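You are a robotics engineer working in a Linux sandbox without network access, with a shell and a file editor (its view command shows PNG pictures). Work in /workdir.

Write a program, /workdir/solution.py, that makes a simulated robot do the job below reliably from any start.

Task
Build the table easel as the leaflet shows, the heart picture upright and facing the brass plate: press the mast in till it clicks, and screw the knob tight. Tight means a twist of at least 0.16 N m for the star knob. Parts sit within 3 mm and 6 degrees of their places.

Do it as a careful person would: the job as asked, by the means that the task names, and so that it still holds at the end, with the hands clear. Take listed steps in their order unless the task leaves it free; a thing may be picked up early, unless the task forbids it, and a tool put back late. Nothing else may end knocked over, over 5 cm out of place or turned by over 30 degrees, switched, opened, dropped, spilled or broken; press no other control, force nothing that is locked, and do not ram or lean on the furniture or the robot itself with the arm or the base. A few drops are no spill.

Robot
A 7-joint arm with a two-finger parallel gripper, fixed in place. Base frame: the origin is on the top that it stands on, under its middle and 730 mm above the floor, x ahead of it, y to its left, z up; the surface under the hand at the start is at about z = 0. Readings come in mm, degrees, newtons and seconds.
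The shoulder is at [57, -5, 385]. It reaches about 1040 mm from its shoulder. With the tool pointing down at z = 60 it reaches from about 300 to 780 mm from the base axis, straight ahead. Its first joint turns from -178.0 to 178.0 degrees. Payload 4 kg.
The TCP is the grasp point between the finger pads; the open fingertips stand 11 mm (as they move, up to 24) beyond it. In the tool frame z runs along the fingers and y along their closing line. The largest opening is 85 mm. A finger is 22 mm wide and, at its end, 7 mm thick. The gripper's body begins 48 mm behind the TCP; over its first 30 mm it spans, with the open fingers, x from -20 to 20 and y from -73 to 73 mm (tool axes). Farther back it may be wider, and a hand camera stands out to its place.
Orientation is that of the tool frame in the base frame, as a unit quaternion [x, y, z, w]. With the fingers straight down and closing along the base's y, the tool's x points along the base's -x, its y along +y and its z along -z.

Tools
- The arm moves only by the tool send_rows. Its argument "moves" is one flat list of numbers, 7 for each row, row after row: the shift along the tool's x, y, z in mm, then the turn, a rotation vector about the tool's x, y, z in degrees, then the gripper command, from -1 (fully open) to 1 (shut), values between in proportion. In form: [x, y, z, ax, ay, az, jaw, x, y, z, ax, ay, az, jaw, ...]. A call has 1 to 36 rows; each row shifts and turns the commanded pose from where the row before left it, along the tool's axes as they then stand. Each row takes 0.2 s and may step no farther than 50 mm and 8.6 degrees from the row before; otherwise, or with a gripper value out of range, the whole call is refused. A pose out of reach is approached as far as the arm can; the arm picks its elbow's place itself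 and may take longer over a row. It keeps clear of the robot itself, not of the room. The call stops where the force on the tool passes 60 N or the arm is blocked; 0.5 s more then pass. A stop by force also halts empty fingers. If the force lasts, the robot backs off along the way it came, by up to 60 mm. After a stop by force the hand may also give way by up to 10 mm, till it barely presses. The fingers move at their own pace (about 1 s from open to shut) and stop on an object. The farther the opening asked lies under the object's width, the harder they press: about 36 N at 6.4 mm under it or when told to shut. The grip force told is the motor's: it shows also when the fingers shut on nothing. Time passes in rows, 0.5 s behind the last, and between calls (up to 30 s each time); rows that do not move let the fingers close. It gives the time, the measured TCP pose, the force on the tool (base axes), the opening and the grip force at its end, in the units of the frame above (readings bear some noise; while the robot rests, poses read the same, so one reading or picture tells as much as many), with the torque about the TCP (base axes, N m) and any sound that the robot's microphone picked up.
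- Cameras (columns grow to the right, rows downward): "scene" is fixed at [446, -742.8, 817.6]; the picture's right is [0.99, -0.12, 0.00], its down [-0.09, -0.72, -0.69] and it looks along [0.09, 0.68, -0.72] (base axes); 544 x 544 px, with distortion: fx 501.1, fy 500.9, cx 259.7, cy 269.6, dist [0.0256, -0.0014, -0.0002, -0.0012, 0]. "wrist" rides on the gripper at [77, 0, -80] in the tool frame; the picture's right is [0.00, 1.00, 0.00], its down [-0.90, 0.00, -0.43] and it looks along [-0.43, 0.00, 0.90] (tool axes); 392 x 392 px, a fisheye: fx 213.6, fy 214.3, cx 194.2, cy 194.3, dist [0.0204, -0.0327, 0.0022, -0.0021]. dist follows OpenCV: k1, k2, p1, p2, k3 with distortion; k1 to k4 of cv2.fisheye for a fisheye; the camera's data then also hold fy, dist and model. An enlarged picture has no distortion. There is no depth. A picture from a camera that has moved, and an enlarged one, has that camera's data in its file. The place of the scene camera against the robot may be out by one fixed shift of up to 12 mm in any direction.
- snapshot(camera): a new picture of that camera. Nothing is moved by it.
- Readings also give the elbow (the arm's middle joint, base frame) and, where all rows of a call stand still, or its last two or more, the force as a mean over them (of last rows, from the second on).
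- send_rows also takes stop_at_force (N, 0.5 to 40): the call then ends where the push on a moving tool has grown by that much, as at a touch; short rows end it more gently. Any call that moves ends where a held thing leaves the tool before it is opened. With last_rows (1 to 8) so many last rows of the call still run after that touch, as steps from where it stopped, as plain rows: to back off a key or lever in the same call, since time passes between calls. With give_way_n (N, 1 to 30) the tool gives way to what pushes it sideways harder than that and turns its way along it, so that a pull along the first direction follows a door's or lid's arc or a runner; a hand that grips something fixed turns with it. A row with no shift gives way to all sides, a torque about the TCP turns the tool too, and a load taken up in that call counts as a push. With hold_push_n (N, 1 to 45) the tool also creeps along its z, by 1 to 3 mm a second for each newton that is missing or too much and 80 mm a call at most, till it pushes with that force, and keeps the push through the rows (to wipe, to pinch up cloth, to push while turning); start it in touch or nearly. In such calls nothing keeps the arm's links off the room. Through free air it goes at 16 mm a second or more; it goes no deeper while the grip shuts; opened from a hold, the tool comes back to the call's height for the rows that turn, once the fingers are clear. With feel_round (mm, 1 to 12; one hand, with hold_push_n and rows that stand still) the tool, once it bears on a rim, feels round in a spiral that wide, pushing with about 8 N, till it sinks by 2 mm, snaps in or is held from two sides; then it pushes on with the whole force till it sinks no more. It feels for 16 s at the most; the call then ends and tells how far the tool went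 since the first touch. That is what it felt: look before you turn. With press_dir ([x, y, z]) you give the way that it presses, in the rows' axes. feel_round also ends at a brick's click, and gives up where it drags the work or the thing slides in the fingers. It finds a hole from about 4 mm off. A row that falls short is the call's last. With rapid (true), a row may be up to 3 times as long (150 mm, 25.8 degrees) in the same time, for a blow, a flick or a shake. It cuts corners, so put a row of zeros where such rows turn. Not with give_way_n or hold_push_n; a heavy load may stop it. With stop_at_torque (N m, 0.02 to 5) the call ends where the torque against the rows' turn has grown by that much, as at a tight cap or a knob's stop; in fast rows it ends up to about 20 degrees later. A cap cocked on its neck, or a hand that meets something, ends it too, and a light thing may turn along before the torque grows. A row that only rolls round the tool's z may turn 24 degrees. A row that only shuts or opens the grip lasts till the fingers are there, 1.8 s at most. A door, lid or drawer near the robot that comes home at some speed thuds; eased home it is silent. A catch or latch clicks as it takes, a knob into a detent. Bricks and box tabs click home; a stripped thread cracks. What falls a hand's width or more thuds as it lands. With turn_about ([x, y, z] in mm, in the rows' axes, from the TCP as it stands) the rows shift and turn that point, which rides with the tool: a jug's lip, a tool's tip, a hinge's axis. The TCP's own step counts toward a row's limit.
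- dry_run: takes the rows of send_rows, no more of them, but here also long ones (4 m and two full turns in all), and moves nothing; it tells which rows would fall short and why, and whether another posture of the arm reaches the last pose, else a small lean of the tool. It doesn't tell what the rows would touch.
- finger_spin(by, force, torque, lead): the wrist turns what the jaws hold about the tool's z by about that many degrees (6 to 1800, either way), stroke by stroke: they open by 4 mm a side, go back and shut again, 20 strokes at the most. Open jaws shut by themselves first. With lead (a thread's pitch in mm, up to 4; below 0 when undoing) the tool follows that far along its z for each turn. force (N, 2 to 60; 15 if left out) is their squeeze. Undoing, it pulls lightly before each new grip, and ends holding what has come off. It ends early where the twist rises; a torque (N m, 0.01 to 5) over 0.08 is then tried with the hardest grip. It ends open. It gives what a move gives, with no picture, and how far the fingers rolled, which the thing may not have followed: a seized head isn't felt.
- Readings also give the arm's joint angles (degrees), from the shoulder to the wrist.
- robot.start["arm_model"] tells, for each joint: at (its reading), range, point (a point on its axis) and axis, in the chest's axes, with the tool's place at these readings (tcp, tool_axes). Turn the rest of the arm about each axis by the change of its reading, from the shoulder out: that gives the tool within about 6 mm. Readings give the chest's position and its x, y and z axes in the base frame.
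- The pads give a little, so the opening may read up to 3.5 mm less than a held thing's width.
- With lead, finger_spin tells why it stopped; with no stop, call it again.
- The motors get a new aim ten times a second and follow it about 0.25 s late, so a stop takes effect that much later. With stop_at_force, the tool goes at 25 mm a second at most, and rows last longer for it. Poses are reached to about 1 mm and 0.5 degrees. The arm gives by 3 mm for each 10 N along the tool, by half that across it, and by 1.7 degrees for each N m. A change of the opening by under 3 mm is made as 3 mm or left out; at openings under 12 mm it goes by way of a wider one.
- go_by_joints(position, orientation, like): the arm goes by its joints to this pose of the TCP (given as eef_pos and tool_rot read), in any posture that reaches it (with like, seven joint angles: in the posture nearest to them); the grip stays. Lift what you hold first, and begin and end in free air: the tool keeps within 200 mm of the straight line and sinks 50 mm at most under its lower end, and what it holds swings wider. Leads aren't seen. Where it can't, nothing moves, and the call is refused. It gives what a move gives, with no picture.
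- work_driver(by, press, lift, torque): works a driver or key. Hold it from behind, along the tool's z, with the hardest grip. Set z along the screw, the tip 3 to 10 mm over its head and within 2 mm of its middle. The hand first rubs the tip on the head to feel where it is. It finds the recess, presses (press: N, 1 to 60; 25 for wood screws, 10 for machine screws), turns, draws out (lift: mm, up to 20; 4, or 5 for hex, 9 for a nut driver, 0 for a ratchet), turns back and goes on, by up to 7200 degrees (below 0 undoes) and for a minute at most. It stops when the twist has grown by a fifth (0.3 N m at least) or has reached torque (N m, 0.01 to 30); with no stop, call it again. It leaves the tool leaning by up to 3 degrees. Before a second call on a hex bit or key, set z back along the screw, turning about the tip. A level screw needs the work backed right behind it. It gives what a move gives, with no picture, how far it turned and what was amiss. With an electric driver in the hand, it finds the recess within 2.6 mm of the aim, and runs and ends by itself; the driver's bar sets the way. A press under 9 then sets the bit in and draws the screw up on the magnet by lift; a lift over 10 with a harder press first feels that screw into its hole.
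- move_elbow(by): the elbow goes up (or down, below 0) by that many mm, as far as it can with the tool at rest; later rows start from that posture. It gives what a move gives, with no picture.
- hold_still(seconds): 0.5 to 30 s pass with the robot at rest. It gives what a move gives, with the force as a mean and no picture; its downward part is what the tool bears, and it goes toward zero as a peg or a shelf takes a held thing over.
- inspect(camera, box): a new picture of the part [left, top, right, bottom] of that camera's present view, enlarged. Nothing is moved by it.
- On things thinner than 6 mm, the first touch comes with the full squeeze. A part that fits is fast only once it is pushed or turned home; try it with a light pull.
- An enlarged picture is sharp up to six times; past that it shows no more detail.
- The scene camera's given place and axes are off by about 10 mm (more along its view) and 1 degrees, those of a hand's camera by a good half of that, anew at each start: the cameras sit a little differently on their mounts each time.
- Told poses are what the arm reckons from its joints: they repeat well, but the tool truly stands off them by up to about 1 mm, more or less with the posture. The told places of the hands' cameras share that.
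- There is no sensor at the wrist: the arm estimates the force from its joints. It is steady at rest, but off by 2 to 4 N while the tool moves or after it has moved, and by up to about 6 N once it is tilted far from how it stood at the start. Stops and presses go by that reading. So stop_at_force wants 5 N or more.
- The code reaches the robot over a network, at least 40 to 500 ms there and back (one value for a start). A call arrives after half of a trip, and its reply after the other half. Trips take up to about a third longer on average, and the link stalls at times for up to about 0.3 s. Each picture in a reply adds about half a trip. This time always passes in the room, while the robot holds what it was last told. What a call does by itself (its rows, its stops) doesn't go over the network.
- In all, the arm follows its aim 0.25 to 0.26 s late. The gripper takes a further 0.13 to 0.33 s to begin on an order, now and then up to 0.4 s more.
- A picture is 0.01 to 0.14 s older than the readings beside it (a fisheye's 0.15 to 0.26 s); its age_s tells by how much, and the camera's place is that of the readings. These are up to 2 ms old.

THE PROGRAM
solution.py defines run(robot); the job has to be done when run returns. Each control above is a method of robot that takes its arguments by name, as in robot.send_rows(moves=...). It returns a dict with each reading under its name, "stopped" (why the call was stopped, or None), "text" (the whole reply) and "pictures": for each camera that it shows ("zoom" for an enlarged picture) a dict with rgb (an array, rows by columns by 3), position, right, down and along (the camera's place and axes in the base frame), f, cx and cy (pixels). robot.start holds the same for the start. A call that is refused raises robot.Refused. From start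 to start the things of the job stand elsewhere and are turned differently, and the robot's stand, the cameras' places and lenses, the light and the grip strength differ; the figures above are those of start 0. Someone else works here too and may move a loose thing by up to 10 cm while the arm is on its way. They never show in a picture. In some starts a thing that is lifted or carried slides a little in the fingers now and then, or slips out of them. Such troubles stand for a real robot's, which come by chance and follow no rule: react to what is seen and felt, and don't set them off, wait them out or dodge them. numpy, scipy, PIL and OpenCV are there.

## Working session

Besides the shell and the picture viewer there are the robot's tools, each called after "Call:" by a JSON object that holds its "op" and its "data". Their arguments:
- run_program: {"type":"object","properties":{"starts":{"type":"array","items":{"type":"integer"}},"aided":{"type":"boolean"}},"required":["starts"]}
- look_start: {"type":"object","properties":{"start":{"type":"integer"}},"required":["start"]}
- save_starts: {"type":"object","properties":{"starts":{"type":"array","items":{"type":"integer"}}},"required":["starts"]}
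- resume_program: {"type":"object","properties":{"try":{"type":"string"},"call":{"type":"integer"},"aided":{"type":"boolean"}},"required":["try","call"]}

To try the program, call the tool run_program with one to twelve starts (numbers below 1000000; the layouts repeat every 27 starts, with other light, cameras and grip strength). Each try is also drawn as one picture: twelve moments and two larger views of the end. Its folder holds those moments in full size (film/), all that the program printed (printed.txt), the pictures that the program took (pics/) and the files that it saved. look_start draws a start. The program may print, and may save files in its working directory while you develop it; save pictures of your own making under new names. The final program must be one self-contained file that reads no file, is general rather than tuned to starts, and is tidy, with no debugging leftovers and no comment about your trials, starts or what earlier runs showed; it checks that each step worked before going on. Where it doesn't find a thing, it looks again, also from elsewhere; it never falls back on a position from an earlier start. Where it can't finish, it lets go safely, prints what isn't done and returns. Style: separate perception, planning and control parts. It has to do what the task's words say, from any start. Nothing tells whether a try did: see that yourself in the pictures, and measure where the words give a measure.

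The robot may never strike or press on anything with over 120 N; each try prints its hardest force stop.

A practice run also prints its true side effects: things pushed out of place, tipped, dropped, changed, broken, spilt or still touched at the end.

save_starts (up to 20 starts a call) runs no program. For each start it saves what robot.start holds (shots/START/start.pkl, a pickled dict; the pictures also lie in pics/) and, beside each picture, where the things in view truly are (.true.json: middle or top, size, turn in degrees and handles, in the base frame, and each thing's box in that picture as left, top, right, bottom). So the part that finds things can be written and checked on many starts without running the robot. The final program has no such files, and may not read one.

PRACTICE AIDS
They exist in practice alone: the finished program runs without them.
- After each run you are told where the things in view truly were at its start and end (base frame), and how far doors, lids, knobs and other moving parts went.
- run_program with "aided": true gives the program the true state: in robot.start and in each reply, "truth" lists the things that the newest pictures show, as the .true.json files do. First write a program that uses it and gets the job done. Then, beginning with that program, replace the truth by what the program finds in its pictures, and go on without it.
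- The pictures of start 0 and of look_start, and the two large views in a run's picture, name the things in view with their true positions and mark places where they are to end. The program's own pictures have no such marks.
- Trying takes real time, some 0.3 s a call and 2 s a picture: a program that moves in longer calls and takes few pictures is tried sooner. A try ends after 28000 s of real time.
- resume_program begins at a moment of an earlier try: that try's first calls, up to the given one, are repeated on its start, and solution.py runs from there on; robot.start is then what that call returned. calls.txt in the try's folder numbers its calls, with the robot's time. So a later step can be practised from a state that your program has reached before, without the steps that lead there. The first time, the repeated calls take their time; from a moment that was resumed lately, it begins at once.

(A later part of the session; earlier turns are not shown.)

```bash
cd /workdir && ls && wc -l src/*.py && cat src/f_sliding.py
```

```text
D.pkl
D2.pkl
D3.pkl
build.py
cal.py
dev_cfg.py
dev_drop.py
dev_exp.py
dev_log.py
dev_motion.py
dev_noscrew.py
dev_phys.py
dev_resume.py
dev_survey.py
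dev_t.py
dev_track.py
dims.py
dims2.py
dims3.py
e1.py
e2.py
ed.py
explore_common.py
fake.py
hand_view.py
lay.py
lg.sh
lib.py
mont.py
pics
reg.py
runs
shots
solution.py
solution_dev017.py
src
src_021
src_030
start0
sv.py
t.py
t10.py
t11.py
t12.py
t13.py
t13.sh
t14.py
t15.py
t16.py
t17.py
t18.py
t19.py
t2.py
t20.py
t21.py
t22.py
t23.py
t24.py
t25.py
t26.py
t27.py
t3.py
t4.py
t5.py
t6.py
t7.py
t8.py
t9.py
v
   113 src/a_base.py
   316 src/b_shapes.py
   395 src/c_vision.py
    92 src/d_arm.py
   148 src/e_scene.py
   237 src/f_grasps.py
   152 src/f_sliding.py
   154 src/g_body.py
   303 src/h_eyes.py
   295 src/i_job.py
  2205 total


# A move of the fingertips: the tool's path from above, the opening, the part's pose afterwards, and whether it is a drag.
Move = collections.namedtuple("Move", "path opening after drags")


class Sliding:
    """Plans how to free a part that the fingers can't get round: two fingertips press on it and drag it.

    A slide is a shift in x and y and a turn about the part's middle, counted from where the part lies.
    """

    CELL, CELLS = 2, 700

    def __init__(self, scene, shape):
        self.scene, self.shape, self.part, self.handling = scene, shape, scene.parts[shape], Handling(scene, shape)
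        self.middle = self.part.middle
        spokes = apply(self.part.pose, shape.marks[0]) - self.middle
        self.spokes = spokes - 2.5 * unit(spokes * (1, 1, 0))
        self.relief = np.full((self.CELLS, self.CELLS), scene.table, np.float32)
        blocks = [apply(thing.pose, skin(box, 9999)) for thing in scene.things(shape) for box in thing.shape.boxes]
        for points in sorted(blocks, key=lambda points: points[:, 2].max()):
            cells = (points - self.middle)[:, :2] / self.CELL + self.CELLS / 2
            cv2.fillConvexPoly(self.relief, cv2.convexHull(cells.round().astype(np.int32)), points[:, 2].max())

    def under(self, chart, slides):
        """What a chart of the table holds under the part's edges after each of the slides."""
        places = (self.spokes[:, :2] @ (1, 1j)) * np.exp(1j * np.radians(slides[..., 2:])) + slides[..., :2] @ [[1], [1j]]
        rows, columns = (np.clip(v / self.CELL + self.CELLS / 2 + 0.5, 0, self.CELLS - 1) for v in (places.imag, places.real))
        return chart[rows.astype(int), columns.astype(int)]

    def free(self, start, ends):
        """Which of the straight ways from one slide to others neither meet anything nor leave the table."""
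        heights = self.under(self.relief, np.linspace(start, ends, 31)[1:])
        inside = self.scene.inside(self.middle + np.r_[[0 * X], ends] * (1, 1, 0))
        return ((heights < self.middle[2] + self.spokes[:, 2] + 4).all((0, 2)) & (np.diff(heights.max(2), axis=0) < 1).all(0)
                & (inside[1:] > min(inside[0], 0) - 15))

    def motion(self, slide):
        return shift(*self.middle[:2] + slide[:2]) @ turn(Z, slide[2]) @ shift(*-self.middle[:2])

    def landed(self, slide):
        """The part's pose after a slide, flat on the ground."""
        rest, at = resting(self.shape, nearest_rest(self.part)), self.motion(slide) @ self.part.pose
        site = apply(at, self.shape.middle)
        return levelled(shift(*site) @ pose((at @ inverse(rest))[:3, :3]), self.scene.ground(site[None])[0]) @ rest

    def feasible(self, paths, openings):
        """The first of some paths of the fingertips, as tool poses, that is in reach and free, with its opening; or None."""
        spare = self.scene.arm.reach(paths[:, [0, 1, paths.shape[1] // 2, -1]] @ shift(z=-fingertip(50)))[1]
        for opening, path in itertools.product(openings, paths[spare > 4]):
            path = path @ shift(z=-fingertip(opening))
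            swept = [between(a, b, np.linspace(0, 1, int(gap(a, b)[0] / 10) + 2)) for a, b in zip(path, path[1:])]
            if self.scene.room(apply(np.concatenate(swept), hand_shape(opening).points), self.shape) > 1.8:
                return path, opening
        return None

    def drag(self, start, end):
        """The move that drags the part from one slide to another, or None."""
        axes, size = self.part.pose[:3, :3].T, self.shape.high - self.shape.low
        top = self.middle + Z * np.min(size / 2 / (np.abs(axes[:, 2]) + 1e-9))
        spans = np.where(np.abs(axes[:, 2]) < np.abs(axes[:, 2]).min() + 0.1, size, 0)
        holds = [shift(*top) @ turn(across, lean) @ frame(np.cross(across, np.cross(across, Z)), side * across)
                 @ shift(11 * side * np.sign(lean)) for lean in (0, 15, -15, 30, -30)
                 for across in axes[spans > 0.9 * spans.max()] for side in (1, -1)]
        motions = np.array([shift(z=50) @ self.motion(start), *map(self.motion, np.linspace(start, end, 7))])
        found = self.feasible(motions @ np.array(holds)[:, None], {int(np.clip(0.6 * spans.max() - 7, 12, 70)), 24})
        return found and Move(*found, self.landed(end), True)

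    def can_take(self, at):
        return next(self.handling.takings(at, self.handling.grasps, at), None) is not None

    def next_move(self):
        """A drag to where there is room for the fingers, or None."""
        room = cv2.distanceTransform(np.uint8(self.relief < self.scene.table + 12), cv2.DIST_L2, 5) * self.CELL
        slides = grid_of_slides(150, 25, (0, 40, -40, 80, -80))
        slides = slides[self.free(0 * X, slides) & (effort(slides) > 30)]
        reach = np.linalg.norm((self.middle + slides - self.scene.arm.shoulder)[:, :2], axis=1)
        costs = effort(slides) - 6 * np.minimum(self.under(room, slides).min(1), 45) + np.abs(reach - 480)
        moves = list(itertools.islice(filter(None, (self.drag(0 * X, slides[k]) for (k,) in cheapest(costs, 60))), 5))
        return next((move for move in moves if self.handling.grasp(move.after, move.path[-1])), next(iter(moves), None))


def grid_of_slides(reach, step, turns):
    ticks = np.arange(-reach, reach + 1, step, float)
    return np.array(list(itertools.product(ticks, ticks, turns)))


def effort(slides):
    return np.linalg.norm(slides[..., :2], axis=-1) + 0.8 * np.abs(slides[..., 2])


class Righting(Sliding):
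    """Plans how to stand up the picture, which is too wide for the fingers when it lies: it is tipped up against the foot."""

    GAP, SQUEEZE = 10, 8
    THICK, SIDE = (PICTURE.high - PICTURE.low)[1:]

    def berths(self):
        """Slides that lay the picture along a side of the foot, each with the way to the foot and its drawback."""
        foot = self.scene.parts[FOOT].pose
        for way in foot[:3, 0], -foot[:3, 0], foot[:3, 1], -foot[:3, 1]:
            across = np.cross(Z, way)
            depth, width = np.abs(np.array([way, across]) @ foot[:3, :2]) @ FOOT.high[:2]
            offsets = np.clip((self.middle - foot[:3, 3]) @ across + np.arange(-180, 181, 30), 10 - width, width - 10)
            for offset, quarters in itertools.product(np.unique(offsets), (0, 1, -1, 2)):
                place = foot[:3, 3] - (depth + self.SIDE / 2 + 4) * way + offset * across - self.middle
                yaw = (azimuth(-way) - azimuth(self.part.pose[:3, 2]) + 90 * quarters + 180) % 360 - 180
                yield np.r_[place[:2], yaw], way, 50 * abs(quarters) + abs(offset) / 2

    def tipping(self, slide, way, length):
        """The move that pushes the picture on from a berth and tips it up, on an arc that keeps it pressed; or None."""
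        flat, across = self.landed(slide), np.cross(Z, way)
        stop = apply(flat, PICTURE.middle) + (self.SIDE / 2 + 4) * way
        stop[2] = self.scene.ground(stop[None] - 8 * way)[0]
        behind_it = [stop - (self.SIDE + d) * way + side * across for d in (0, length + self.GAP + 24) for side in (-45, 45)]
        tilts = np.radians(np.linspace(0, 90, 25))
        ahead = np.interp(tilts, (0, 0.8, 1.6), (2, self.SQUEEZE, -1)) - self.THICK / 2 * np.sin(tilts) - self.SIDE * np.cos(tilts)
        up = (self.SIDE - 2.5) * np.sin(tilts) + self.THICK / 2 * np.cos(tilts)
        arc = stop + np.outer(ahead, way) + np.outer(np.maximum(up, self.scene.ground(np.array(behind_it)).max() + 3 - stop[2]), Z)
        first = arc[0] - (length + self.GAP + 2) * way
        tips = pose(position=np.array([first + 50 * Z, first, *arc, arc[-1] + 50 * Z]))
        found = self.feasible(np.array([tips @ turn(across, lean) @ frame(-Z, side * across) @ shift(side * 11)
                                        for lean in (0, 12, -12) for side in (1, -1)]), (70, 24))
        after = shift(*arc[-1] - (self.SIDE / 2 - 2.5) * Z) @ turn(across, 90) @ pose(flat[:3, :3]) @ shift(*-PICTURE.middle)
        return Move(*found, after, False) if found and self.can_take(after) else None

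    def next_move(self):
        """The tipping if the picture is at a berth, else the first of one or two drags to a berth; or None."""
        berths, ways, drawbacks = map(np.array, zip(*self.berths()))
        level = self.middle[2] < self.scene.table + self.THICK + 2
        for k in np.flatnonzero(level & (effort(berths) < 20)):
            move = self.tipping(berths[k], ways[k], berths[k, :2] @ ways[k, :2] + 4 + abs(berths[k, 2]))
            if move:
                return move
        stops = grid_of_slides(240, 40, (0, 30, -30))
        stops = np.r_[[0 * X], stops[self.free(0 * X, stops) & (effort(stops) > 0)]]
        usable = np.flatnonzero((self.under(self.relief, berths).max(1) < self.scene.table + 12) & (effort(berths) >= 20))
        costs = np.array([np.where(self.free(stop, berths[usable]), effort(berths[usable] - stop), np.inf) for stop in stops])
        costs += drawbacks[usable] + (effort(stops) + 80 * stops.any(1))[:, None]
        tips = functools.cache(lambda k: self.tipping(berths[k], ways[k], 8))
        first_leg = functools.cache(lambda i: self.drag(0 * X, stops[i]))
        for i, j in cheapest(costs, 1500):
            if tips(usable[j]) and (not i or first_leg(i)):
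                last_leg = self.drag(stops[i], berths[usable[j]])
                if last_leg:
                    return first_leg(i) if i else last_leg
        return super().next_move()


def lies_flat(picture):
    return abs(picture.pose[2, 1]) > 0.7
```

```bash
cd /workdir && cat t13.py t13.sh t24.py lib.py build.py ed.py
```

```text
# offline: righting plans for random flat poses
from sv import *
from scipy.optimize import linprog
rng=np.random.default_rng(int(sys.argv[1])); N=int(sys.argv[2])
def after_ledge(run):
    return next(k for k,v in enumerate(load(run)) if v[1][5][0]==['mast','ledge'])
def drop(sc,at):
    "lets the picture sink onto the ground (mats and table)"
    face=at[:3,1]*np.sign(at[2,1]); c=apply(at,PICTURE.middle); R=turn(unit(np.cross(face,Z)),angle(face,Z))@pose(at[:3,:3])
    P=apply(R,PICTURE.points-PICTURE.middle); g=sc.ground(P+c)
    z,a,b=linprog([1,0,0],-np.c_[np.ones(len(P)),P[:,:2]],-g,bounds=[(None,None)]*3).x; n=unit((-a,-b,1))
    return shift(c[0],c[1],z+8)@turn(unit(np.cross(Z,n)),angle(Z,n))@R@shift(*-PICTURE.middle)
def trial(sc,at,grasp=True):
    sc.place(PICTURE,at); moves=[]
    for n in range(8):
        m=Righting(sc).next_move()
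        if m is None: return 'NONE',moves
        path,op,aft=m; moves.append(int(np.linalg.norm(path[2,:3,3]-path[1,:3,3])))
        if len(path)>4:
            sc.place(PICTURE,aft); wall=min((t for t in sc.things() if t.shape in (FOOT,MAT,RACKS[PICTURE])),key=lambda t:t.distance(apply(aft,PICTURE.points)+3*Z)); moves.append(wall.shape.name[0]); sc.place(PICTURE,shift(*-8*unit((path[-1]-path[1])[:3,3]*(1,1,0)))@aft)
            aft=sc.parts[PICTURE].pose
            return ('ok' if not grasp or Handling(sc,PICTURE).grasp(aft,path[-1]) else 'NOGRASP')+f'{angle(aft[:3,2],Z):.0f}',moves
        sc.place(PICTURE,drop(sc,aft))
    return 'long',moves
for run in sys.argv[3:]:
    sc,tool,w,_=getscene(run,after_ledge(run)); home=sc.parts[PICTURE].middle; F=sc.parts[FOOT].middle; out=[]
    for _ in range(N):
        while True:
            c=home+(F-home)*rng.uniform(0,1)+rng.normal(size=3)*45; c[2]=0
            at=drop(sc,shift(*c)@turn(Z,rng.uniform(0,360))@resting(PICTURE,SIDES[1+rng.integers(2)]))
            if sc.room(apply(at,PICTURE.points)+3*Z,PICTURE)>0.5 and sc.inside([c])[0]>-40: break
        t0=time.process_time(); res,moves=trial(sc,at); last=sc.parts[PICTURE].pose
        out.append(f"{res}{moves}{time.process_time()-t0:.0f}s")
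        if res[:2]!='ok':
            pickle.dump((run,at,last),open(f'v/rt_{run[4:]}_{len(out)-1}.pkl','wb')); why=''
            h=sc.parts.pop(HOLDER); why+='H'*(trial(sc,at,0)[0][:2]=='ok'); sc.parts[HOLDER]=h
            sc.inside=lambda p:np.full(len(p),99); why+='T'*(trial(sc,at,0)[0][:2]=='ok'); del sc.inside
            sc.arm.reach=lambda p:(None,np.full(len(p),99)); why+='R'*(trial(sc,at,0)[0][:2]=='ok'); del sc.arm.reach
            out[-1]+='<'+why+'>'
    print(run,' '.join(out).replace(', ',','),flush=True)
rm -f v/rt_*; (timeout 560 python3 t13.py 0 6 021_start44 021_start49 021_start50 021_start29 > v/a.txt 2>&1 &  timeout 560 python3 t13.py 1 6 021_start30 021_start31 021_start32 021_start35 > v/b.txt 2>&1; wait); cat v/a.txt v/b.txt
from sv import *
# run:shape:views  -> fallen search (+ grasp)
ims=[]
for a in sys.argv[1:]:
    run,name,ks=a.split(':'); V=load(run); ks=list(map(int,ks.split(','))); sh=next(s for s in STEPS if name in s.name)
    sc,tool,*_=getscene(run,ks[0]); sc.parts.pop(sh,None); t=next(t for n,t in V[ks[-1]][1][5][1].items() if NAMES.get(n) is sh)
    views=[getview(V,k)[0] for k in ks]; doubt=lambda poses:0.2*sc.behind_leaflet(apply(poses,sh.middle))
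    for v in views: v.discount(sc.things())
    wide=views[0].project(np.array(t['centre']))[1]<1.2
    t0=time.process_time(); m,at=search_fallen(views,sh,sc.levels,np.array(t['centre'])*(1,1,0)+(20,10,0),260 if wide else 50,(),sc.things(),doubt)
    if not wide and sh in LIKES and sh is not PICTURE: at=which_way(views[0],Thing(sh,at),sc.things(),0)
    print(a,wide,round(m,2),apply(at,sh.middle)-t['centre'],angle(at[:3,2],Z).round(1),t['tilt'],round(time.process_time()-t0),end=' ')
    sc.place(sh,at); t0=time.process_time(); H=Handling(sc,sh); r=H.grasp(at,tool)
    print('GRASP',None if r is None else (apply(r[0],Z*(fingertip(r[1])-8)).round(),f"lean {angle((at@r[0])[:3,2],-Z):.0f} w{r[1]} +{r[2]}",H.direct(at) is not None),round(time.process_time()-t0),flush=True)
    ims.append(draw(views[-1],[Thing(sh,at)],480/views[-1].size))
while len(ims)%4: ims.append(ims[0]*0)
cv2.imwrite('v/sv.png',np.vstack([np.hstack(ims[i:i+4]) for i in range(0,len(ims),4)]))
import glob,pickle,sys,time
for f in sorted(glob.glob('/workdir/src/[a-y]_*.py')): exec(compile(open(f).read(),f,'exec'))
from mont import mont
np.set_printoptions(precision=2,suppress=True,linewidth=170)
NAMES={'easel foot':FOOT,'easel mast':MAST,'easel ledge':LEDGE,'heart picture':PICTURE,'top holder':HOLDER,'star knob':KNOB}
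def truepose(t):
    n=t['name']; T=shift(*t['centre'])@turn(Z,t['yaw'])
    if 'leaflet' in n: return T@shift(0,-95,-t['centre'][2])@LEAFLET_LEAN
    if 'board' in n: return T@shift(0,0,-t['centre'][2])
    return T@shift(*-NAMES[n].middle)
def draw(view,things,k=1.0,others=(),col=(0,255,0)):
    im=cv2.resize((255*(view.rgb[:,:,::-1]/255.)**.8*(0.5+0.5*view.open[...,None])).astype('u1'),None,fx=k,fy=k,interpolation=cv2.INTER_CUBIC)
    for t in things:
        if not t.shape.edges: continue
        P=apply(t.pose,along(np.array(t.shape.edges),4/view.project(t.middle)[1].clip(.2,8))[0]); P=P[~hidden(view,list(things)+list(others),P)]
        for p in view.project(P)[0]:
            if np.abs(p).max()<2000: cv2.circle(im,tuple(np.round(((p+.5)*k-.5)*16).astype(int)),8,col,-1,cv2.LINE_AA,4)
    return im
import glob,sys
s=''.join(open(f).read() for f in sorted(glob.glob('/workdir/src/[a-y]_*.py')))
for f in sys.argv[1:]: s+='\n\n'+open(f).read()
open('/workdir/solution.py','w').write(s); compile(s,'s','exec'); print(len(s.splitlines()),'lines')
def sub(f,a,b,n=1):
    p=f'/workdir/{f}'; s=open(p).read(); assert s.count(a)>=1,(f,a); assert n==0 or s.count(a)==n,(f,a,s.count(a)); open(p,'w').write(s.replace(a,b))
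def subdef(f,start,end,b):
    p=f'/workdir/{f}'; s=open(p).read(); assert s.count(start)==1,(f,start,s.count(start)); i=s.index(start); j=s.index(end,i+len(start)) if end else len(s); open(p,'w').write(s[:i]+b+s[j:])
```

```bash
cd /workdir && cat src/a_base.py src/d_arm.py src/e_scene.py
```

```text
"""Builds the table easel: mast, ledge, heart picture, top holder and star knob, in this order.

Lengths are in mm and angles in degrees; poses are 4 x 4 matrices in the base frame.
"""
import collections
import contextlib
import functools
import itertools

import cv2
import numpy as np
from scipy.ndimage import minimum_filter
from scipy.optimize import least_squares
from scipy.spatial.transform import Rotation

# ======================================================================================
# Geometry
# ======================================================================================

X, Y, Z = np.eye(3)


def unit(v):
    v = np.asarray(v, float)
    return v / np.maximum(np.linalg.norm(v, axis=-1, keepdims=True), 1e-12)


def pose(rotation=np.eye(3), position=(0, 0, 0)):
    rotation, position = np.asarray(rotation, float), np.asarray(position, float)
    out = np.zeros(np.broadcast_shapes(rotation.shape[:-2], position.shape[:-1]) + (4, 4))
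    out[..., :3, :3], out[..., :3, 3], out[..., 3, 3] = rotation, position, 1
    return out


def shift(x=0.0, y=0.0, z=0.0):
    return pose(position=(x, y, z))


def turn(axis, degrees):
    vectors = np.multiply.outer(np.asarray(degrees, float), axis)
    return pose(Rotation.from_rotvec(vectors, degrees=True).as_matrix())


def from_vector(v):
    """The pose for a shift and a rotation vector."""
    v = np.asarray(v, float)
    return pose(Rotation.from_rotvec(v[..., 3:], degrees=True).as_matrix(), v[..., :3])


def to_vector(t):
    return np.concatenate([t[..., :3, 3], Rotation.from_matrix(t[..., :3, :3]).as_rotvec(degrees=True)], -1)


def inverse(t):
    back = np.swapaxes(t[..., :3, :3], -1, -2)
    return pose(back, -(back @ t[..., :3, 3:])[..., 0])


def apply(t, points):
    """Carries points by one pose, or by each of a stack of poses."""
    points = np.asarray(points, float)
    if points.ndim == 1:
        return t[..., :3, :3] @ points + t[..., :3, 3]
    return points @ np.swapaxes(t[..., :3, :3], -1, -2) + t[..., None, :3, 3]


def gap(a, b):
    """The distance and the angle between two poses."""
    v = to_vector(inverse(a) @ b)
    return np.linalg.norm(v[..., :3], axis=-1), np.linalg.norm(v[..., 3:], axis=-1)


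def angle(a, b):
    return np.degrees(np.arccos(np.clip(np.sum(unit(a) * unit(b), -1), -1, 1)))


def heading(degrees):
    return np.array([np.cos(np.radians(degrees)), np.sin(np.radians(degrees)), 0.0])


def azimuth(v):
    return np.degrees(np.arctan2(v[..., 1], v[..., 0]))


def frame(z, y, origin=(0, 0, 0)):
    """The pose with this z axis and, as nearly as can be, this y axis."""
    z = unit(z)
    x = unit(np.cross(y, z))
    return pose(np.stack([x, np.cross(z, x), z], -1), origin)


def levelled(t, height):
    """The pose without its tilt, and at this height."""
    return shift(*t[:2, 3], height) @ turn(Z, azimuth(t[:3, 0]))


def between(a, b, parts):
    """Poses on the straight way from a to b."""
    parts = np.asarray(parts, float)[:, None]
    return a @ from_vector(parts * to_vector(inverse(a) @ b))


def glide(a, b, long_way=False):
    """Poses in small steps from a to b, turning about the vertical the short way or the long way round."""
    *_, z, w = Rotation.from_matrix((b @ inverse(a))[:3, :3]).as_quat()
    yaw = (np.degrees(2 * np.arctan2(z, w)) + 180) % 360 - 180
    yaw -= np.copysign(360, yaw) * long_way
    unturned = pose((turn(Z, -yaw) @ b)[:3, :3], b[:3, 3])
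    distance, tilt = gap(a, unturned)
    count = np.ceil(max(distance / 25, np.hypot(yaw, tilt) / 6) - 1e-6)
    parts = np.arange(1, count + 1) / max(count, 1)
    straight = between(a, unturned, parts)
    return pose((turn(Z, yaw * parts) @ straight)[:, :3, :3], straight[:, :3, 3])


# ======================================================================================
# Planning
# ======================================================================================

class Arm:
    """Forward and inverse kinematics, from the model that the robot gives of itself."""

    def __init__(self, start):
        model, chest = start["arm_model"], np.array(start["chest position"])
        self.points, self.axes = np.array(model["point"]) + chest, unit(model["axis"])
        self.tool = pose(Rotation.from_matrix(np.array(model["tool_axes"]).T).as_matrix(), model["tcp"] + chest)
        self.limits = np.array(model["range"])
        points, axes, self.tool = (v[0] for v in self.chain(-np.array([model["at"]])))
        self.points, self.axes = points, axes
        self.upper, self.fore = np.diff(points[[1, 3, 5], 2])
        self.wrist = self.tool[2, 3] - points[5, 2]
        self.shoulder = np.array([*points[0, :2], points[1, 2]])

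    def chain(self, q):
        """Each joint's point and axis, and the tool's pose, for a stack of postures."""
        t, points, axes = np.tile(np.eye(4), (len(q), 1, 1)), [], []
        for point, axis, value in zip(self.points, self.axes, q.T):
            points.append(apply(t, point))
            axes.append(t[:, :3, :3] @ axis)
            step = turn(axis, value)
            step[:, :3, 3] = point - step[:, :3, :3] @ point
            t = t @ step
        return np.stack(points, 1), np.stack(axes, 1), t @ self.tool

    def guess(self, tools):
        """Postures with the elbow up, for an arm without sideways offsets."""
        reach = tools[:, :3, 3] - self.wrist * tools[:, :3, 2] - self.shoulder
        cosine = (np.sum(reach ** 2, 1) - self.upper ** 2 - self.fore ** 2) / (2 * self.upper * self.fore)
        elbow = np.arccos(np.clip(cosine, -0.9, 0.99))
        pitch = np.arctan2(np.hypot(reach[:, 0], reach[:, 1]), reach[:, 2])
        pitch -= np.arctan2(self.fore * np.sin(elbow), self.upper + self.fore * np.cos(elbow))
        q = np.zeros((len(tools), 7))
        q[:, 0], q[:, 1], q[:, 3] = azimuth(reach), np.degrees(pitch), np.degrees(elbow)
        m = inverse(turn(Z, q[:, 0]) @ turn(Y, q[:, 1] + q[:, 3])) @ tools @ inverse(self.tool)
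        q[:, 4] = -np.degrees(np.arctan2(m[:, 1, 2], m[:, 0, 2]))
        q[:, 5] = np.degrees(np.arccos(np.clip(m[:, 2, 2], -1, 1)))
        q[:, 6] = -np.degrees(np.arctan2(m[:, 2, 1], -m[:, 2, 0]))
        return q

    def refine(self, q, tools, free, rounds):
        """Turns the free joints of postures toward a stack of tool poses; also gives the degrees to spare (below 0: none)."""
        q = q.copy()
        for _ in range(rounds):
            points, axes, now = self.chain(q)
            error = np.c_[tools[:, :3, 3] - now[:, :3, 3], 5 * to_vector(tools @ inverse(now))[:, 3:]]
            slope = np.concatenate([np.radians(np.cross(axes, now[:, None, :3, 3] - points)), 5 * axes], 2)[:, free]
            step = np.linalg.solve(slope @ slope.swapaxes(1, 2) + 0.01 * np.eye(len(free)), slope @ error[..., None])[..., 0]
            q[:, free] += step / np.maximum(1, np.abs(step).max(1, keepdims=True) / 25)
        q = (q + 180) % 360 - 180
        return q, np.where(np.linalg.norm(error, axis=1) < 1, self.spare(q, points), -99)

    def spare(self, q, points):
        """About how many degrees postures keep from joint limits and from the robot's post."""
        limits = np.minimum(q - self.limits[:, 0], self.limits[:, 1] - q).min(1)
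        forearm = np.linspace(points[:, 3, :2], points[:, 5, :2], 6)
        return np.minimum(limits, (np.linalg.norm(forearm - POST, axis=2).min(0) - 148) / 2)

    def solve(self, tools, swivel):
        """Postures with this swivel of the elbow, and the degrees to spare, also against a straight elbow or wrist."""
        q = self.guess(tools)
        q[:, 2] = swivel
        q, spare = self.refine(q, tools, [0, 1, 3, 4, 5, 6], 8)
        return q, np.min([spare, q[:, 3] - 14, q[:, 5] - 8], 0)

    def track(self, posture, paths):
        """The postures in which the arm follows paths from a posture, and the least degrees to spare."""
        postures, least = [np.tile(posture, (len(paths), 1))], np.inf
        for tools in paths.swapaxes(0, 1):
            q, spare = self.refine(postures[-1], tools, list(range(7)), 4)
            postures.append(q)
            least = np.minimum(least, np.minimum(spare, q[:, 3] - 6))
        return np.stack(postures[1:], 1), least

    def reach(self, paths):
        """For each path of tool poses: its postures with the best swivel of the elbow, and the degrees to spare."""
        postures, best = np.zeros(paths.shape[:2] + (7,)), np.full(len(paths), -99.0)
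        wrists = np.linalg.norm(paths[..., :3, 3] - self.wrist * paths[..., :3, 2] - self.shoulder, axis=-1)
        for swivel in (0, 25, -25, 50, -50):
            todo = np.flatnonzero((best < 15) & (wrists.max(1) < self.upper + self.fore))
            if len(todo):
                q, spare = self.solve(paths[todo].reshape(-1, 4, 4), swivel)
                q, spare = q.reshape(len(todo), -1, 7), spare.reshape(len(todo), -1).min(1)
                better = (spare > best[todo] + 3) & (np.abs(np.diff(q, axis=1)).max((1, 2), initial=0) < 70)
                postures[todo[better]], best[todo[better]] = q[better], spare[better]
        return postures, best


class Scene:
    """What is known to stand where, and the ways for the arm between it."""

    def __init__(self, arm):
        self.arm = arm
        self.fixed = [PEDESTAL]
        self.parts = {}
        self.seated = []
        self.failed_grips = []
        self.table = 0.0

    def things(self, *without):
        return self.fixed + [thing for shape, thing in self.parts.items() if shape not in without]

    def place(self, shape, at):
        """Notes the pose of a part; the foot takes along all that sits on it."""
        self.parts[shape] = Thing(shape, at)
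        if shape is FOOT:
            self.parts.update({rider: Thing(rider, at @ STEPS[rider].seat) for rider in self.seated})

    def easel(self):
        """The foot and all that sits on it, as one thing."""
        return Thing(easel_shape(*self.seated), self.parts[FOOT].pose)

    def seat(self, shape):
        """Where a part belongs, going by the pose of the part that it goes on."""
        seat, base = STEPS[shape][:2]
        return self.parts[base].pose @ (seat if base is FOOT else inverse(STEPS[base].seat) @ seat)

    def ground(self, points):
        """The height of the table, or of a mat, under the points."""
        heights = np.full(len(points), self.table)
        for mat in (thing for thing in self.fixed if thing.shape is MAT):
            heights[(np.abs(apply(inverse(mat.pose), points))[:, :2] < MAT.high[:2]).all(1)] = self.table + MAT.high[2]
        return heights

    def levels(self, points):
        """Where a fallen part may lie: the heights of the ground or the easel, and of what else stands there."""
        ground = self.ground(points)
        heights = np.array([ground, ground])
        for thing in (t for t in self.things() if t.shape in (FOOT, LEDGE, HOLDER, *RACKS.values()) and t.pose[2, 2] > 0.99):
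            local, boxes = apply(inverse(thing.pose), points)[:, None, :2], thing.shape.boxes
            over = ((local > boxes[:, 0:4:2]) & (local < boxes[:, 1:4:2])).all(2)
            rows = heights[0 if thing.shape in (FOOT, *self.seated) else 1:]
            np.maximum(rows, np.where(over, thing.pose[2, 3] + boxes[:, 5], -np.inf).max(1), out=rows)
        return heights

    def behind_leaflet(self, points):
        local = [apply(inverse(thing.pose), points) for thing in self.fixed if thing.shape is LEAFLET]
        return np.any([(p[:, 2] < 0) & (np.abs(p[:, 0]) < LEAFLET.high[0]) for p in local], 0)

    def room(self, points, *without):
        """How far the points keep from the table and from all things."""
        points = points.reshape(-1, 3)
        return min(points[:, 2].min() - self.table, *(thing.distance(points) for thing in self.things(*without)))

    def inside(self, points):
        """How far the points lie within the part of the table that is known from what stands on it."""
        known = np.vstack([thing.corners for thing in self.fixed if thing.shape is MAT] + [self.parts[FOOT].corners])
        table = cv2.convexHull(known[:, :2].astype(np.float32))
        return np.array([cv2.pointPolygonTest(table, point[:2].tolist(), True) for point in points])

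    def free_sites(self, *without):
        """Some places on the table, well apart, that are roomy and in easy reach; the best first."""
        sites = np.stack(np.meshgrid(np.arange(-300, 900, 25), np.arange(-700, 700, 25), 0.0), -1).reshape(-1, 3)
        sites = sites[self.inside(sites) > 30]
        sites[:, 2] = self.ground(sites)
        around = np.array([40 * way + height * Z for way in (X, -X, Y, -Y) for height in (60, 120)])
        room = np.array([self.room(site + around, *without) for site in sites])
        level = np.array([np.ptp(self.ground(site + around)) < 1 for site in sites])
        awkward = np.abs(np.linalg.norm((sites - self.arm.shoulder)[:, :2], axis=1) - 480) / 5 - room - 30 * level
        chosen = []
        for site in sites[np.argsort(awkward)]:
            if all(np.linalg.norm(site - other) > 45 for other in chosen):
                chosen.append(site)
        return chosen[:8]

    def room_for_arm(self, postures, load):
        """How far the arm keeps from everything; the load is the points that ride with the tool."""
        joints, _, tools = self.arm.chain(postures)
        if self.arm.spare(postures, joints).min() < -4:
            return 0.0
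        links = np.vstack([joints[:, 3], joints[:, 5], (joints[:, 3] + joints[:, 5]) / 2, apply(tools, (0, 0, -250))])
        bulk = links[:, None] + 50 * unit(np.array(list(itertools.product((-1, 0, 1), repeat=3))))
        return min(self.room(apply(tools, load)), self.room(bulk))

    def room_on_swing(self, a, b, load):
        return self.room_for_arm(np.linspace(a, b, int(np.abs(b - a).max() / 3) + 2), load)

    def exits(self, tool, posture, load):
        """Poses in free air, with their postures, that a straight line joins with this pose; the nearest first."""
        if self.room_for_arm(posture[None], load) > FREE_AIR:
            yield 0, tool, posture
        out = (tool[:3, 3] - self.arm.shoulder) * (1, 1, 0)
        inward = unit(out) * np.clip(470 - np.linalg.norm(out), -200, 200)
        least = min(self.room(apply(tool, load)) - 3, 12)
        steps = list(itertools.product((50, 110, 180, 260), (Z, Z + inward / 250, -tool[:3, 2])))
        paths = np.array([between(tool, shift(*rise * way) @ tool, np.linspace(0, 1, 15)[1:]) for rise, way in steps])
        for (rise, _), path, postures, spare in zip(steps, paths, *self.arm.track(posture, paths)):
            if spare > 0 and self.room(apply(path, load)) > least and self.room_for_arm(postures[-1:], load) > FREE_AIR:
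                yield rise, path[-1], postures[-1]

    def route(self, tool, posture, goal, goal_posture, load):
        """A way to a goal: the pose to rise to, the postures to swing through and the pose to come down from."""
        starts, ends = (list(itertools.islice(self.exits(*end, load), 7)) for end in ((tool, posture), (goal, goal_posture)))
        pairs = sorted(itertools.product(starts, ends), key=lambda pair: pair[0][0] + pair[1][0])
        for arch in (0, 20, 40, 60):
            for (_, top, a), (_, over, b) in pairs:
                stops = [a, (a + b) / 2 - arch * np.eye(7)[1], b] if arch else [a, b]
                if all(self.room_on_swing(p, q, load) > FREE_AIR for p, q in zip(stops, stops[1:])):
                    return top, stops[1:], over
        return None

    def low_ways(self, start, end, long_way):
        """Series of poses for a part's middle from the start to the end; those that stay low and over the table first."""
        ways = []
        for rise, aside, extra in itertools.product((0, 30, 70, 120, 190), ASIDES, (0, 35)):
            up, near = shift(z=rise) @ start, shift(*aside[:2], start[2, 3] + rise - end[2, 3]) @ end
            top = max(end[2, 3] + extra, near[2, 3]) - end[2, 3]
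            corners = [start, up, near, shift(*aside[:2], top) @ end, shift(z=top) @ end, end]
            ways.append(np.concatenate([glide(a, b, long_way and a is up) for a, b in zip(corners, corners[1:])]))
        return sorted(ways, key=lambda way: np.sum(way[:, 2, 3] + 3 * np.maximum(0, 30 - self.inside(way[:, :3, 3]))))

    def low_way(self, tool, posture, path, load, middle):
        """Tool poses that carry a part, whose middle rides with the tool, low over the table to a path; or None."""
        first, last = (self.room(apply(at, load)) - 3 for at in (tool, path[0]))
        onward = np.concatenate([glide(a, b) for a, b in zip(path, path[1:])] + [path[-1:]])

        def free(way):
            growth = 4 * np.maximum(0, np.arange(len(way)) - 3)
            needs = np.minimum(FREE_AIR - 4, np.minimum(first + growth, last + growth[::-1]))
            return all(self.room(apply(at, load)) > need for at, need in zip(way, needs))

        for long_way in (False, True):
            ways = self.low_ways(tool @ shift(*middle), path[0] @ shift(*middle), long_way)
            ways = list(itertools.islice(filter(free, (way @ shift(*-middle) for way in ways)), 20))
            longest = max(map(len, ways), default=0)
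            tracks = np.array([[*way, *[way[-1]] * (longest - len(way)), *onward] for way in ways])
            for way, postures, spare in zip(ways, *self.arm.track(posture, tracks)) if ways else ():
                if spare > 3 and self.room_for_arm(postures[:len(way)], np.array([[0, 0, -150]])) > FREE_AIR:
                    return way
        return None


FREE_AIR = 22
ASIDES = [0 * X] + [130 * heading(a) for a in range(0, 360, 45)]
```

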